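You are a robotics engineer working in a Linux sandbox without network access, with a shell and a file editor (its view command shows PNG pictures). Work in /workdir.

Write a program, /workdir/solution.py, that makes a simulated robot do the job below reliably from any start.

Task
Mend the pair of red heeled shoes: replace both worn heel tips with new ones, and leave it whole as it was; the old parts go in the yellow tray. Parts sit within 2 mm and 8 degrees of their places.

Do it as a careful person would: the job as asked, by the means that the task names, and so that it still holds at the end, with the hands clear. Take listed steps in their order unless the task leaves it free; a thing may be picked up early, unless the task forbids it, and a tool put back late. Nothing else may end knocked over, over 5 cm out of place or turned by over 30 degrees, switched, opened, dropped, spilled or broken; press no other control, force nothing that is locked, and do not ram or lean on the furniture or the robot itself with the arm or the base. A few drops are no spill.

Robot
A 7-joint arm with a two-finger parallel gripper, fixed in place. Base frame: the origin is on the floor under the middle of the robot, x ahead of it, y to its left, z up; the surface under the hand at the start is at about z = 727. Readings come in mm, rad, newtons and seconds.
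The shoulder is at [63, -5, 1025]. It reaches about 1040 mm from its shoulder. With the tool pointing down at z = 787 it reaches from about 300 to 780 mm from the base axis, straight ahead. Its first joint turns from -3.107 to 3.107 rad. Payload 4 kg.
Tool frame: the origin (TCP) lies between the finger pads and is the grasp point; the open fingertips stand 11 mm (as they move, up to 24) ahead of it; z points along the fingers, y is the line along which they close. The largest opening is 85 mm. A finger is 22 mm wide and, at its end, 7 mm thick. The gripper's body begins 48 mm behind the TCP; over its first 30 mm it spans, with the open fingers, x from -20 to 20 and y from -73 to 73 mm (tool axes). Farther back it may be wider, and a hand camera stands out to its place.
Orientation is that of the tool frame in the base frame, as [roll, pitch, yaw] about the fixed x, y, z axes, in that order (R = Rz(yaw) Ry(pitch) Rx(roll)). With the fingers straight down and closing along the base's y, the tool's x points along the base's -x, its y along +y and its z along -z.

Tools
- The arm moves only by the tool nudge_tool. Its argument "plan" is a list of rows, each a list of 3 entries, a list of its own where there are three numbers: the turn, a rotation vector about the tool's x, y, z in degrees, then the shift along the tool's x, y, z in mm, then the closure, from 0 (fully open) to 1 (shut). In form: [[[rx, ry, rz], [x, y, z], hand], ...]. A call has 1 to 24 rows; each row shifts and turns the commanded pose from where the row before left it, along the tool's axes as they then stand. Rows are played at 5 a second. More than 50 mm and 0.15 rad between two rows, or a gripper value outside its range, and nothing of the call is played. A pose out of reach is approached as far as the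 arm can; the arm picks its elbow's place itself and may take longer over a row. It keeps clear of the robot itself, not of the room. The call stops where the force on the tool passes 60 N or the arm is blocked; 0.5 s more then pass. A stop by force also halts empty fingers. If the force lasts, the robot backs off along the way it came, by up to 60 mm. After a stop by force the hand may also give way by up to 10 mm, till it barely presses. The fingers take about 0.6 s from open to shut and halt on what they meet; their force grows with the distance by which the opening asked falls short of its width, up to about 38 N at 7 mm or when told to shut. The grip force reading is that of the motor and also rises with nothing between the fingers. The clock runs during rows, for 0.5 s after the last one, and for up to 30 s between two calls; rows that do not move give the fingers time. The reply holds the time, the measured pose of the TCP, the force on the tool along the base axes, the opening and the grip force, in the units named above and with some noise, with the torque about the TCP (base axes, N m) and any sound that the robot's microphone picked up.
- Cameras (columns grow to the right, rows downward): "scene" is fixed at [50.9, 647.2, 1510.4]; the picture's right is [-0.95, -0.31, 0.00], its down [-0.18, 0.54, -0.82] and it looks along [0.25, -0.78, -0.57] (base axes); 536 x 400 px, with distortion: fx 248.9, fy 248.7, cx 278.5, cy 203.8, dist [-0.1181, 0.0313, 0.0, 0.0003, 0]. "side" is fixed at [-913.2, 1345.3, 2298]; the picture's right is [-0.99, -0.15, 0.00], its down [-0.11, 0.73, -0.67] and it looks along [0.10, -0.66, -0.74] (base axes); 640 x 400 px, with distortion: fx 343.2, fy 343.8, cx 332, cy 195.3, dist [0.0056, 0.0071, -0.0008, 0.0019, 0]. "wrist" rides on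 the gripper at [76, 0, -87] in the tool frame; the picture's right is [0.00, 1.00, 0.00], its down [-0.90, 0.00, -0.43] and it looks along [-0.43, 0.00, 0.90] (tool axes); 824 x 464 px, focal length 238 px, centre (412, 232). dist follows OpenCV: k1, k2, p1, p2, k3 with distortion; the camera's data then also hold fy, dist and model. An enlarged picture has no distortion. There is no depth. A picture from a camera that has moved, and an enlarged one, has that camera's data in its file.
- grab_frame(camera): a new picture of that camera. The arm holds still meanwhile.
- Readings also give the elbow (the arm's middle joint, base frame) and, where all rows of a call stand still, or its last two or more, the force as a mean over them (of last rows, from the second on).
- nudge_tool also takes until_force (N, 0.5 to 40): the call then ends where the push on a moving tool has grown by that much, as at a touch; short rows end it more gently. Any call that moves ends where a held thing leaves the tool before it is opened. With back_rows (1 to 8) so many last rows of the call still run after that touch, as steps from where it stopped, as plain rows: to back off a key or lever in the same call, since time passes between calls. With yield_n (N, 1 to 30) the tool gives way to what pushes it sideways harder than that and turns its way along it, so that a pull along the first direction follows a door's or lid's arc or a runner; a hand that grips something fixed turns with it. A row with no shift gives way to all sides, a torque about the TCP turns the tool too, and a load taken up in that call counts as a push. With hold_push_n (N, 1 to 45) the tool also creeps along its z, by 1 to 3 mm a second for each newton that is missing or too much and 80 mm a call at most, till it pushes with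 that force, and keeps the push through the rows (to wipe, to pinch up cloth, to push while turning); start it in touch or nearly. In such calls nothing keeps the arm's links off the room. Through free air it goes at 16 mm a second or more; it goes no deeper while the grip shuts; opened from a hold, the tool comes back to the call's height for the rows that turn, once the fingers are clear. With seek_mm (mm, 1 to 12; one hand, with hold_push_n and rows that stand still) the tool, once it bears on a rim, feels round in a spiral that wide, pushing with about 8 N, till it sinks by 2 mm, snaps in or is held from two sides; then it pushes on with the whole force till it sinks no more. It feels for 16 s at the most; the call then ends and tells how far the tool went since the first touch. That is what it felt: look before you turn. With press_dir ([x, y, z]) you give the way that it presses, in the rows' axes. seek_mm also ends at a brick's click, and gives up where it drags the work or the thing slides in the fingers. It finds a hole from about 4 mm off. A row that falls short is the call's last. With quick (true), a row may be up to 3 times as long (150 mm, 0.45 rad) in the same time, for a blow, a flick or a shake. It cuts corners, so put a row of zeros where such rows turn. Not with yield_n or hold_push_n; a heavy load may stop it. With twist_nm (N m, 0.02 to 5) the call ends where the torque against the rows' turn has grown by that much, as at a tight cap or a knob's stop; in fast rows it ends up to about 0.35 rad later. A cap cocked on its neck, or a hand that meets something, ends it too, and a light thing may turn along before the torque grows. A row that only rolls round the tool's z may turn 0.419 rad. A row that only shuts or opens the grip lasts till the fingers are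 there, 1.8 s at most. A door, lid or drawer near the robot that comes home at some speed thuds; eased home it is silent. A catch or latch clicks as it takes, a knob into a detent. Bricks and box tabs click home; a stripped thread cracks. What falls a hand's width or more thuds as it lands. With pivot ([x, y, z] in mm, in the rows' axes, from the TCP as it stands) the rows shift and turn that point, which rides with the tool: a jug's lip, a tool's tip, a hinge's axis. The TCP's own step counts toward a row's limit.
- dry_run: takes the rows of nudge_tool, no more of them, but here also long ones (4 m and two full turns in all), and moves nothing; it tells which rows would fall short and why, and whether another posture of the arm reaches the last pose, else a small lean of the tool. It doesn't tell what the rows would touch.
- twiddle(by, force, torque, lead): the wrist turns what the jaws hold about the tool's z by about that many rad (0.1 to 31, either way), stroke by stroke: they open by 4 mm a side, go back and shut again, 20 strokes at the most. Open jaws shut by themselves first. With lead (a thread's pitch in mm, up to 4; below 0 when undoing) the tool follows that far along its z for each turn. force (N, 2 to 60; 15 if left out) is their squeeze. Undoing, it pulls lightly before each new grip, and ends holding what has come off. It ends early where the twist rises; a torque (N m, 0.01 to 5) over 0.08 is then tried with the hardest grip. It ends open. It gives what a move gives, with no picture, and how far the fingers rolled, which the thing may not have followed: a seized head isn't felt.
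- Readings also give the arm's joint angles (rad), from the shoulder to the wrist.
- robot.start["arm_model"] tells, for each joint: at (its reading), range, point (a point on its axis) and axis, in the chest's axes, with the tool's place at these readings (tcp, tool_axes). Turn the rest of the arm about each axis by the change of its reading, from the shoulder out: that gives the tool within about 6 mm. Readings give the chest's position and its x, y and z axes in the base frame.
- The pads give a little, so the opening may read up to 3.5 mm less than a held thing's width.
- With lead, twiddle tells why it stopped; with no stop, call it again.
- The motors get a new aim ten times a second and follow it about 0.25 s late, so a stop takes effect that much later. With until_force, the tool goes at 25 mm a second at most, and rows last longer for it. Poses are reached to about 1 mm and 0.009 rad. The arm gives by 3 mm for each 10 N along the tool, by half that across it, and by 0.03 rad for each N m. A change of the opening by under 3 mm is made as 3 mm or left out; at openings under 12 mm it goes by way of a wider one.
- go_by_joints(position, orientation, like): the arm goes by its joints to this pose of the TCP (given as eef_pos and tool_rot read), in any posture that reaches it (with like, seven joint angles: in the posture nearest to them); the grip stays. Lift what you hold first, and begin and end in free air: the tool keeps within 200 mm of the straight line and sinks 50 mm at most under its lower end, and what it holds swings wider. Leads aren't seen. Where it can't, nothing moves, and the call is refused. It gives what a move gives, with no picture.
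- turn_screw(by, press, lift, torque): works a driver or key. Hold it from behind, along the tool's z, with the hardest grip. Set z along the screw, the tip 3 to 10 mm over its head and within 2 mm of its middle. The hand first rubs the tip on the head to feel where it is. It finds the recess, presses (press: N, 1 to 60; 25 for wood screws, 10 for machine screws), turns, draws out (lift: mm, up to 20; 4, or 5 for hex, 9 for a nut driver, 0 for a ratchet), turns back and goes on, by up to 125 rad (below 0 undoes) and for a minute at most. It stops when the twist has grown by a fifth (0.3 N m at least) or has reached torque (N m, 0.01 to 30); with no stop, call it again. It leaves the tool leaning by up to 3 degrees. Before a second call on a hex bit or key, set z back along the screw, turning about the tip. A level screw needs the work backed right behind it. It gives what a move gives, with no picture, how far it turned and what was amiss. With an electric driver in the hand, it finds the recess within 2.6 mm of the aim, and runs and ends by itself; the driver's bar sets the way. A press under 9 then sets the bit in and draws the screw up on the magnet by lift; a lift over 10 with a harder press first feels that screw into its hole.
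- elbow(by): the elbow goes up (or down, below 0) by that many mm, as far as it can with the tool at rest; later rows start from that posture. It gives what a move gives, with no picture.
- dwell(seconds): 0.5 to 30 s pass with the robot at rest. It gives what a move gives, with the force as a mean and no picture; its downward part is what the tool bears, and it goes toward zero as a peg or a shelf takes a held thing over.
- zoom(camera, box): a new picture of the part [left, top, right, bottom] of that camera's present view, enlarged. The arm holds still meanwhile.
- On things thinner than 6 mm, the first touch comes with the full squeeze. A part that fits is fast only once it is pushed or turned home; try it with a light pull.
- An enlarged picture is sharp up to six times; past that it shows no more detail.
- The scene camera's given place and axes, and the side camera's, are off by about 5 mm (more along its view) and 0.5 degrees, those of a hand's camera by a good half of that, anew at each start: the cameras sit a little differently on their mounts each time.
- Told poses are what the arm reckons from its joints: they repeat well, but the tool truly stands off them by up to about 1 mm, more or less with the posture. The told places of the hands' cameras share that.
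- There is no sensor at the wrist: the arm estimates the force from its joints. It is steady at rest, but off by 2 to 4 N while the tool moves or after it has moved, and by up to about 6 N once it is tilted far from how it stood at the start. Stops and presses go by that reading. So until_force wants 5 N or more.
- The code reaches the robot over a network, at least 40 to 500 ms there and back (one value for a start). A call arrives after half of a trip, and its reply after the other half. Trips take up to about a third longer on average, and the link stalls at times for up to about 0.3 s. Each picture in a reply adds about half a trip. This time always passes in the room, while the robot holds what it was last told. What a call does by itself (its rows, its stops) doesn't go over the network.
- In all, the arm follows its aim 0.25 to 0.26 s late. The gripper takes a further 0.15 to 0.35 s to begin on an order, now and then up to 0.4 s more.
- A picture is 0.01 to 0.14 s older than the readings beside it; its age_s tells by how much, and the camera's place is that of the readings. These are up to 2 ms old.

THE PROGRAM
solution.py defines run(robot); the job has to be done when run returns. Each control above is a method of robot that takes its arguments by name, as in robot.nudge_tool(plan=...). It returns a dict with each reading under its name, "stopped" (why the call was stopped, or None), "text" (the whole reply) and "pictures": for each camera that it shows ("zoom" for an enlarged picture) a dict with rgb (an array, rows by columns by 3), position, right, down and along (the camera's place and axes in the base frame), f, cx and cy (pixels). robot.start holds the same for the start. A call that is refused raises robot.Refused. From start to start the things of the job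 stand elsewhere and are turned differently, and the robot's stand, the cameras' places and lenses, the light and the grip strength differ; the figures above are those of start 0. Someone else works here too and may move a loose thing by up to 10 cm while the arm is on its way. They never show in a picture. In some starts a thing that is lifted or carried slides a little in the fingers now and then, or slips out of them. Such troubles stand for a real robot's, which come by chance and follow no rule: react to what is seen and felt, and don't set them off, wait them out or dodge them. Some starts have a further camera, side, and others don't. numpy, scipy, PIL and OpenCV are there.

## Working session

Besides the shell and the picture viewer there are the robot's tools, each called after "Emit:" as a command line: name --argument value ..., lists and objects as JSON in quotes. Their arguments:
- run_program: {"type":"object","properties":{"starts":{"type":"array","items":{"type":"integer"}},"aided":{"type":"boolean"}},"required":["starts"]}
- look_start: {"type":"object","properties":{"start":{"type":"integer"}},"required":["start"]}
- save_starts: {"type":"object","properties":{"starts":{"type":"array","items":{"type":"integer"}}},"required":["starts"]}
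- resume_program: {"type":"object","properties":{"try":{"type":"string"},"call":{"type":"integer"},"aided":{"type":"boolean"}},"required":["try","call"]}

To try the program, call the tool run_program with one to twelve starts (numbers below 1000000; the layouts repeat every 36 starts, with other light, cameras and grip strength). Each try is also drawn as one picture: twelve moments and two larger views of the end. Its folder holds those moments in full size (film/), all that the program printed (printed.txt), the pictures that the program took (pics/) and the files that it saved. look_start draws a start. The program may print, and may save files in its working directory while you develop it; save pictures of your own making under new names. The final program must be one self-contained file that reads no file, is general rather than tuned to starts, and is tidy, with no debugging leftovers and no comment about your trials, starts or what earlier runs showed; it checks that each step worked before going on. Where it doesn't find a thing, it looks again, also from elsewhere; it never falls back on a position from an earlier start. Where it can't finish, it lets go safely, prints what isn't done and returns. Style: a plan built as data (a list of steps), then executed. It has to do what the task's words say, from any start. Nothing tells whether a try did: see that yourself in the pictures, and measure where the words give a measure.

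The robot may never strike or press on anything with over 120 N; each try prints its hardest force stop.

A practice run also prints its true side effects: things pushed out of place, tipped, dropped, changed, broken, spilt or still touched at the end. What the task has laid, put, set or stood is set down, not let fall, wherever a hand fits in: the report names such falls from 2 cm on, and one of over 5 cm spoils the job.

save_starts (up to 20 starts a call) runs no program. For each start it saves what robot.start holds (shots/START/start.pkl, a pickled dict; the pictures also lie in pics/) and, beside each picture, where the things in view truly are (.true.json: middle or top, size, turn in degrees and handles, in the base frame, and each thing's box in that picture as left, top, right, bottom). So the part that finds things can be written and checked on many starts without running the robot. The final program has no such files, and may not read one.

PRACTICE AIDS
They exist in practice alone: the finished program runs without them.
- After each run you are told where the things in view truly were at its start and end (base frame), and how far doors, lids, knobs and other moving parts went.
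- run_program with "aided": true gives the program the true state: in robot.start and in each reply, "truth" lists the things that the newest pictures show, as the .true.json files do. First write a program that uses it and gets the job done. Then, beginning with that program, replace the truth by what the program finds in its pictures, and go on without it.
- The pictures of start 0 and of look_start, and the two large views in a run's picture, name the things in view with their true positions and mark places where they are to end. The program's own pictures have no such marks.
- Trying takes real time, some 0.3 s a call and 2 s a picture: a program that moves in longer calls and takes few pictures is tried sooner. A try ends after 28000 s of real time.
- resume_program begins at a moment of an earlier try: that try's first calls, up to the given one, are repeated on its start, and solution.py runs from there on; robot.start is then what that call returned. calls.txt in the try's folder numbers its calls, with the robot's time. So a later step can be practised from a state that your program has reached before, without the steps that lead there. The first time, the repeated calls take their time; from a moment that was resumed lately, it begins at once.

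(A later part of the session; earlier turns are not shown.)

Emit:
run_program --starts '[214,215,216,217,218,219,220,221,222,223,224,225]'

```text
start 214: the program ran to its end; ended at 225 s after 129 calls; force stops 0; side effects: none; picture: runs/079_start214/film.png
truly, at the start (base frame, mm): black heel tip middle [625.0, 386.0, 732.0], turned -61.0 degrees; black heel tip middle [543.0, 176.0, 732.0], turned -138.0 degrees; worn heel tip middle [622.0, 46.0, 862.0], turned 4.0 degrees; worn heel tip middle [615.0, 150.0, 862.0], turned 4.0 degrees; scrap top [656.0, -100.0, 726.0], turned -86.0 degrees; yellow tray middle [656.0, -100.0, 736.0], turned -86.0 degrees
truly, at the end (base frame, mm): black heel tip middle [623.0, 46.0, 862.0], turned 4.0 degrees; black heel tip middle [615.0, 150.0, 862.0], turned 4.0 degrees; worn heel tip middle [685.0, -99.0, 736.0], turned 4.0 degrees; worn heel tip middle [623.0, -103.0, 736.0], turned 4.0 degrees; scrap top [656.0, -100.0, 726.0], turned -86.0 degrees; yellow tray middle [656.0, -100.0, 736.0], turned -86.0 degrees; blue centre cleat middle [540.0, 410.0, 740.0], turned -86.0 degrees; short orange stud middle [536.0, 456.0, 742.0], turned -86.0 degrees
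Both heels have new tips, and the worn ones are in the yellow tray.

start 215: the program ran to its end; ended at 346 s after 204 calls; force stops 0; side effects: none; picture: runs/079_start215/film.png
truly, at the start (base frame, mm): black heel tip middle [579.0, 106.0, 732.0], turned -22.0 degrees; black heel tip middle [681.0, 393.0, 733.0], turned 121.0 degrees; worn heel tip middle [637.0, 118.0, 863.0], turned 4.0 degrees; worn heel tip middle [631.0, 222.0, 863.0], turned 4.0 degrees; scrap top [669.0, -28.0, 727.0], turned -86.0 degrees
truly, at the end (base frame, mm): black heel tip middle [638.0, 118.0, 863.0], turned 4.0 degrees; black heel tip middle [631.0, 222.0, 863.0], turned 4.0 degrees; worn heel tip middle [700.0, -27.0, 737.0], turned 4.0 degrees; worn heel tip middle [640.0, -31.0, 737.0], turned 3.0 degrees; scrap top [669.0, -28.0, 727.0], turned -86.0 degrees; yellow tray middle [669.0, -28.0, 737.0], turned -86.0 degrees; blue centre cleat middle [558.0, 483.0, 742.0], turned -86.0 degrees; short orange stud middle [555.0, 529.0, 743.0], turned -86.0 degrees
Both heels have new tips, and the worn ones are in the yellow tray.

start 216: the program ran to its end; ended at 217 s after 151 calls; force stops 0; side effects: none; picture: runs/079_start216/film.png
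truly, at the start (base frame, mm): black heel tip middle [481.0, 397.0, 737.0], turned -137.0 degrees; black heel tip middle [561.0, 347.0, 736.0], turned -11.0 degrees; worn heel tip middle [490.0, 86.0, 867.0], turned 3.0 degrees; worn heel tip middle [485.0, 190.0, 867.0], turned 3.0 degrees; scrap top [520.0, -60.0, 731.0], turned -87.0 degrees; blue centre cleat middle [416.0, 452.0, 745.0], turned -87.0 degrees; short orange stud middle [414.0, 498.0, 747.0], turned -87.0 degrees; short orange stud middle [411.0, 544.0, 747.0], turned -87.0 degrees; short orange stud middle [409.0, 590.0, 747.0], turned -87.0 degrees; short orange stud middle [407.0, 636.0, 747.0], turned -87.0 degrees
truly, at the end (base frame, mm): black heel tip middle [490.0, 86.0, 867.0], turned 3.0 degrees; black heel tip middle [485.0, 190.0, 867.0], turned 3.0 degrees; worn heel tip middle [548.0, -58.0, 741.0], turned 3.0 degrees; worn heel tip middle [488.0, -61.0, 741.0], turned 3.0 degrees; scrap top [520.0, -60.0, 731.0], turned -87.0 degrees; yellow tray middle [520.0, -60.0, 741.0], turned -87.0 degrees; blue centre cleat middle [416.0, 452.0, 745.0], turned -87.0 degrees; short orange stud middle [414.0, 498.0, 747.0], turned -87.0 degrees
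Trying again: the tip is no longer where it lay.
Both heels have new tips, and the worn ones are in the yellow tray.

start 217: the program ran to its end; ended at 305 s after 195 calls; force stops 0; side effects: none; picture: runs/079_start217/film.png
truly, at the start (base frame, mm): black heel tip middle [630.0, 77.0, 733.0], turned 178.0 degrees; black heel tip middle [541.0, 39.0, 733.0], turned 76.0 degrees; worn heel tip middle [599.0, -112.0, 863.0], turned -2.0 degrees; worn heel tip middle [602.0, -8.0, 863.0], turned -2.0 degrees; scrap top [616.0, -261.0, 727.0], turned -92.0 degrees; blue centre cleat middle [556.0, 258.0, 742.0], turned -92.0 degrees
truly, at the end (base frame, mm): black heel tip middle [599.0, -112.0, 863.0], turned -2.0 degrees; black heel tip middle [603.0, -9.0, 864.0], turned -2.0 degrees; worn heel tip middle [645.0, -262.0, 738.0], turned -2.0 degrees; worn heel tip middle [584.0, -259.0, 738.0], turned -2.0 degrees; scrap top [616.0, -261.0, 727.0], turned -92.0 degrees; yellow tray middle [616.0, -261.0, 737.0], turned -92.0 degrees; blue centre cleat middle [556.0, 258.0, 742.0], turned -92.0 degrees; short orange stud middle [558.0, 304.0, 743.0], turned -92.0 degrees
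Trying again: a new tip slipped out of the fingers.
Trying again: a new tip slipped out of the fingers.
Both heels have new tips, and the worn ones are in the yellow tray.

start 218: the program ran to its end; ended at 183 s after 122 calls; force stops 0; side effects: none; picture: runs/079_start218/film.png
truly, at the start (base frame, mm): black heel tip middle [480.0, 88.0, 737.0], turned 178.0 degrees; black heel tip middle [573.0, 280.0, 737.0], turned 69.0 degrees; worn heel tip middle [633.0, 56.0, 867.0], turned 49.0 degrees; worn heel tip middle [555.0, 125.0, 867.0], turned 49.0 degrees; scrap top [759.0, -25.0, 731.0], turned -41.0 degrees; blue centre cleat middle [320.0, 259.0, 745.0], turned -41.0 degrees; short orange stud middle [285.0, 289.0, 747.0], turned -41.0 degrees; short orange stud middle [251.0, 320.0, 747.0], turned -41.0 degrees
truly, at the end (base frame, mm): black heel tip middle [555.0, 125.0, 866.0], turned 49.0 degrees; black heel tip middle [633.0, 57.0, 866.0], turned 49.0 degrees; worn heel tip middle [781.0, -9.0, 741.0], turned 138.0 degrees; worn heel tip middle [735.0, -51.0, 741.0], turned 49.0 degrees; scrap top [759.0, -25.0, 731.0], turned -41.0 degrees; yellow tray middle [759.0, -25.0, 741.0], turned -41.0 degrees; blue centre cleat middle [320.0, 259.0, 745.0], turned -41.0 degrees; short orange stud middle [285.0, 289.0, 747.0], turned -41.0 degrees
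Both heels have new tips, and the worn ones are in the yellow tray.

start 219: the program ran to its end; ended at 204 s after 118 calls; force stops 0; side effects: none; picture: runs/079_start219/film.png
truly, at the start (base frame, mm): black heel tip middle [564.0, 191.0, 749.0], turned -35.0 degrees; black heel tip middle [488.0, -30.0, 749.0], turned 34.0 degrees; worn heel tip middle [551.0, -122.0, 878.0], turned -6.0 degrees; worn heel tip middle [561.0, -19.0, 878.0], turned -6.0 degrees; scrap top [559.0, -272.0, 743.0], turned -96.0 degrees
truly, at the end (base frame, mm): black heel tip middle [562.0, -19.0, 878.0], turned -5.0 degrees; black heel tip middle [552.0, -122.0, 878.0], turned -5.0 degrees; worn heel tip middle [587.0, -274.0, 753.0], turned -5.0 degrees; worn heel tip middle [529.0, -268.0, 753.0], turned -5.0 degrees; scrap top [559.0, -272.0, 743.0], turned -96.0 degrees; yellow tray middle [559.0, -272.0, 753.0], turned -96.0 degrees; blue centre cleat middle [531.0, 251.0, 757.0], turned -96.0 degrees; short orange stud middle [536.0, 296.0, 759.0], turned -96.0 degrees
Both heels have new tips, and the worn ones are in the yellow tray.

start 220: the program ran to its end; ended at 243 s after 139 calls; force stops 0; side effects: none; picture: runs/079_start220/film.png
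truly, at the start (base frame, mm): black heel tip middle [521.0, 230.0, 747.0], turned -103.0 degrees; black heel tip middle [683.0, 213.0, 747.0], turned 51.0 degrees; worn heel tip middle [538.0, -81.0, 877.0], turned -3.0 degrees; worn heel tip middle [544.0, 23.0, 877.0], turned -3.0 degrees; scrap top [553.0, -230.0, 741.0], turned -93.0 degrees; yellow tray middle [553.0, -230.0, 751.0], turned -93.0 degrees
truly, at the end (base frame, mm): black heel tip middle [539.0, -81.0, 877.0], turned -3.0 degrees; black heel tip middle [544.0, 23.0, 877.0], turned -3.0 degrees; worn heel tip middle [582.0, -231.0, 751.0], turned -3.0 degrees; worn heel tip middle [522.0, -228.0, 751.0], turned -3.0 degrees; scrap top [553.0, -230.0, 741.0], turned -93.0 degrees; yellow tray middle [553.0, -230.0, 751.0], turned -93.0 degrees; blue centre cleat middle [503.0, 291.0, 756.0], turned -93.0 degrees; short orange stud middle [505.0, 337.0, 757.0], turned -93.0 degrees
Both heels have new tips, and the worn ones are in the yellow tray.

start 221: the program ran to its end; ended at 211 s after 146 calls; force stops 0; side effects: none; picture: runs/079_start221/film.png
truly, at the start (base frame, mm): black heel tip middle [495.0, -114.0, 733.0], turned 5.0 degrees; black heel tip middle [462.0, -173.0, 733.0], turned 109.0 degrees; worn heel tip middle [422.0, -299.0, 862.0], turned -47.0 degrees; worn heel tip middle [498.0, -227.0, 862.0], turned -47.0 degrees; scrap top [330.0, -416.0, 726.0], turned -137.0 degrees; yellow tray middle [330.0, -416.0, 736.0], turned -137.0 degrees
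truly, at the end (base frame, mm): black heel tip middle [498.0, -227.0, 862.0], turned -47.0 degrees; black heel tip middle [422.0, -298.0, 862.0], turned -47.0 degrees; worn heel tip middle [348.0, -436.0, 737.0], turned -46.0 degrees; worn heel tip middle [307.0, -392.0, 737.0], turned -47.0 degrees; scrap top [330.0, -416.0, 726.0], turned -137.0 degrees; yellow tray middle [330.0, -416.0, 736.0], turned -137.0 degrees; blue centre cleat middle [653.0, -5.0, 741.0], turned -137.0 degrees; short orange stud middle [686.0, 27.0, 742.0], turned -137.0 degrees
Trying again: the tip is no longer where it lay.
Both heels have new tips, and the worn ones are in the yellow tray.

start 222: the program ran to its end; ended at 398 s after 200 calls; force stops 0; side effects: none; picture: runs/079_start222/film.png
truly, at the start (base frame, mm): black heel tip middle [569.0, -138.0, 735.0], turned -128.0 degrees; black heel tip middle [627.0, 99.0, 735.0], turned -24.0 degrees; worn heel tip middle [668.0, -126.0, 865.0], turned 39.0 degrees; worn heel tip middle [602.0, -45.0, 865.0], turned 39.0 degrees; scrap top [778.0, -227.0, 729.0], turned -51.0 degrees; short orange stud middle [334.0, 197.0, 745.0], turned -51.0 degrees; short orange stud middle [363.0, 161.0, 745.0], turned -51.0 degrees; short orange stud middle [305.0, 233.0, 745.0], turned -51.0 degrees; blue centre cleat middle [392.0, 126.0, 744.0], turned -51.0 degrees; short orange stud middle [276.0, 269.0, 745.0], turned -51.0 degrees
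truly, at the end (base frame, mm): black heel tip middle [668.0, -126.0, 865.0], turned 39.0 degrees; black heel tip middle [602.0, -45.0, 865.0], turned 39.0 degrees; worn heel tip middle [797.0, -208.0, 738.0], turned 37.0 degrees; worn heel tip middle [749.0, -249.0, 738.0], turned -49.0 degrees; scrap top [778.0, -227.0, 729.0], turned -51.0 degrees; yellow tray middle [778.0, -227.0, 739.0], turned -51.0 degrees; blue centre cleat middle [392.0, 126.0, 744.0], turned -51.0 degrees; short orange stud middle [363.0, 161.0, 745.0], turned -51.0 degrees
Trying again: the tip is no longer where it lay.
Both heels have new tips, and the worn ones are in the yellow tray.

start 223: the program ran to its end; ended at 160 s after 118 calls; force stops 0; side effects: none; picture: runs/079_start223/film.png
truly, at the start (base frame, mm): black heel tip middle [558.0, 312.0, 750.0], turned -23.0 degrees; black heel tip middle [635.0, 374.0, 750.0], turned -176.0 degrees; worn heel tip middle [573.0, 30.0, 879.0], turned 5.0 degrees; worn heel tip middle [564.0, 133.0, 879.0], turned 5.0 degrees; scrap top [608.0, -116.0, 743.0], turned -85.0 degrees
truly, at the end (base frame, mm): black heel tip middle [564.0, 133.0, 879.0], turned 5.0 degrees; black heel tip middle [573.0, 30.0, 879.0], turned 5.0 degrees; worn heel tip middle [635.0, -114.0, 754.0], turned 5.0 degrees; worn heel tip middle [579.0, -119.0, 754.0], turned 5.0 degrees; scrap top [608.0, -116.0, 743.0], turned -85.0 degrees; yellow tray middle [608.0, -116.0, 753.0], turned -85.0 degrees; blue centre cleat middle [485.0, 392.0, 758.0], turned -85.0 degrees; short orange stud middle [481.0, 438.0, 759.0], turned -85.0 degrees
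Both heels have new tips, and the worn ones are in the yellow tray.

start 224: the program ran to its end; ended at 222 s after 136 calls; force stops 0; side effects: none; picture: runs/079_start224/film.png
truly, at the start (base frame, mm): black heel tip middle [392.0, 434.0, 732.0], turned -72.0 degrees; black heel tip middle [275.0, 533.0, 732.0], turned -100.0 degrees; worn heel tip middle [488.0, 288.0, 862.0], turned 45.0 degrees; worn heel tip middle [415.0, 362.0, 862.0], turned 45.0 degrees; scrap top [607.0, 198.0, 726.0], turned -45.0 degrees; yellow tray middle [607.0, 198.0, 736.0], turned -45.0 degrees
truly, at the end (base frame, mm): black heel tip middle [488.0, 288.0, 862.0], turned 45.0 degrees; black heel tip middle [415.0, 362.0, 862.0], turned 44.0 degrees; worn heel tip middle [624.0, 214.0, 736.0], turned 45.0 degrees; worn heel tip middle [583.0, 172.0, 736.0], turned 45.0 degrees; scrap top [607.0, 198.0, 726.0], turned -45.0 degrees; yellow tray middle [607.0, 198.0, 736.0], turned -45.0 degrees; blue centre cleat middle [189.0, 512.0, 740.0], turned -45.0 degrees; short orange stud middle [157.0, 544.0, 742.0], turned -45.0 degrees
Both heels have new tips, and the worn ones are in the yellow tray.

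start 225: the program ran to its end; ended at 322 s after 181 calls; force stops 0; side effects: none; picture: runs/079_start225/film.png
truly, at the start (base frame, mm): black heel tip middle [206.0, 376.0, 733.0], turned -26.0 degrees; black heel tip middle [159.0, 600.0, 733.0], turned 111.0 degrees; worn heel tip middle [357.0, 352.0, 862.0], turned 51.0 degrees; worn heel tip middle [277.0, 418.0, 862.0], turned 51.0 degrees; scrap top [485.0, 276.0, 726.0], turned -39.0 degrees; blue centre cleat middle [37.0, 544.0, 741.0], turned -39.0 degrees; short orange stud middle [1.0, 573.0, 742.0], turned -39.0 degrees; short orange stud middle [-34.0, 602.0, 742.0], turned -39.0 degrees
truly, at the end (base frame, mm): black heel tip middle [277.0, 419.0, 862.0], turned 51.0 degrees; black heel tip middle [357.0, 353.0, 862.0], turned 51.0 degrees; worn heel tip middle [499.0, 294.0, 737.0], turned 51.0 degrees; worn heel tip middle [462.0, 249.0, 737.0], turned 51.0 degrees; scrap top [485.0, 276.0, 726.0], turned -39.0 degrees; yellow tray middle [485.0, 276.0, 736.0], turned -39.0 degrees; blue centre cleat middle [37.0, 544.0, 741.0], turned -39.0 degrees; short orange stud middle [1.0, 573.0, 742.0], turned -39.0 degrees
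Trying again: the tip is no longer where it lay.
Both heels have new tips, and the worn ones are in the yellow tray.
```

View /workdir/runs/079_start217/film.png

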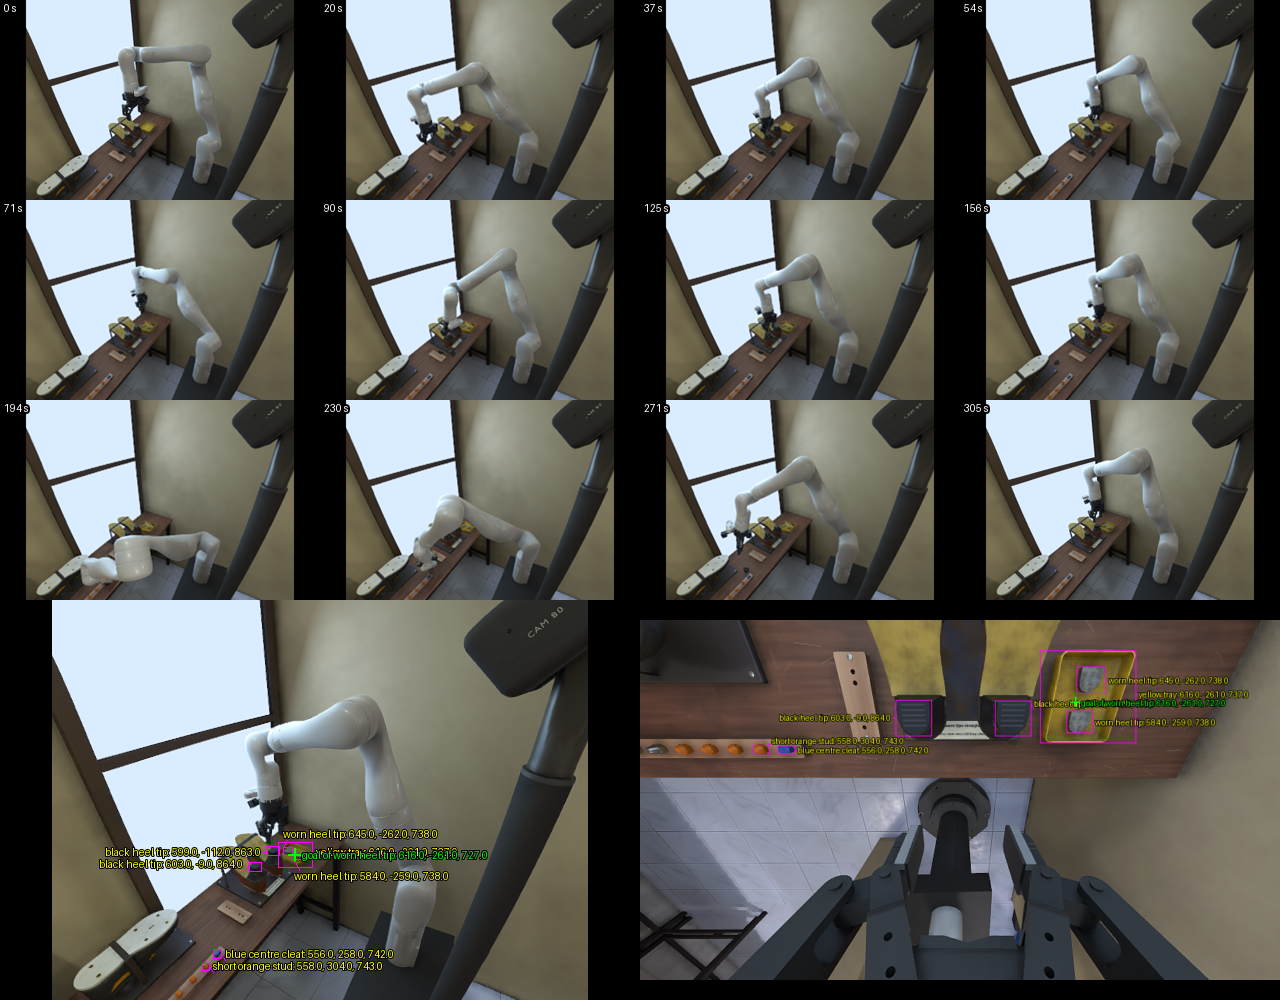

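View /workdir/runs/079_start222/film.png

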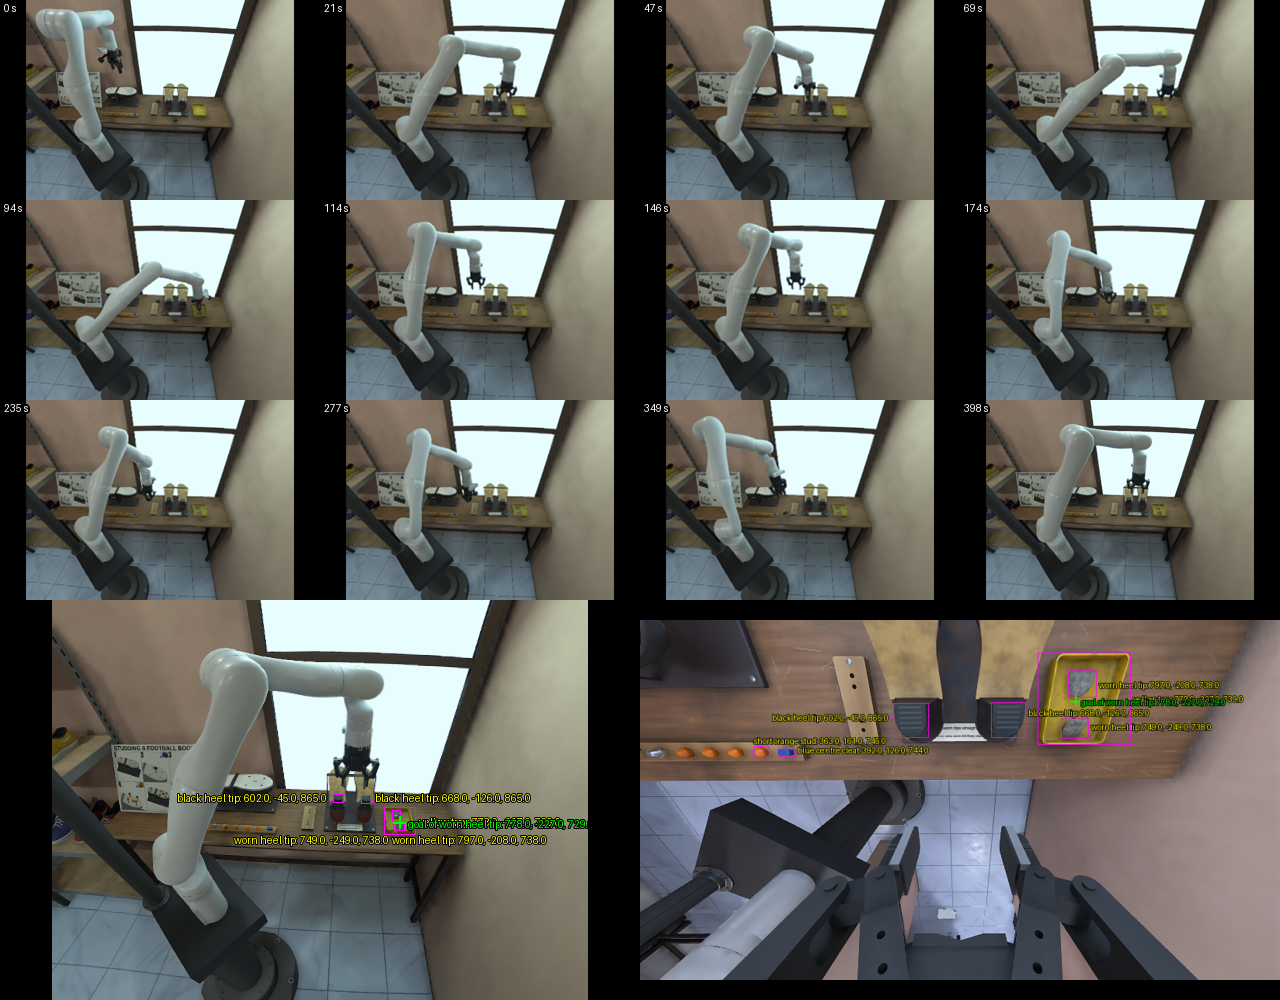

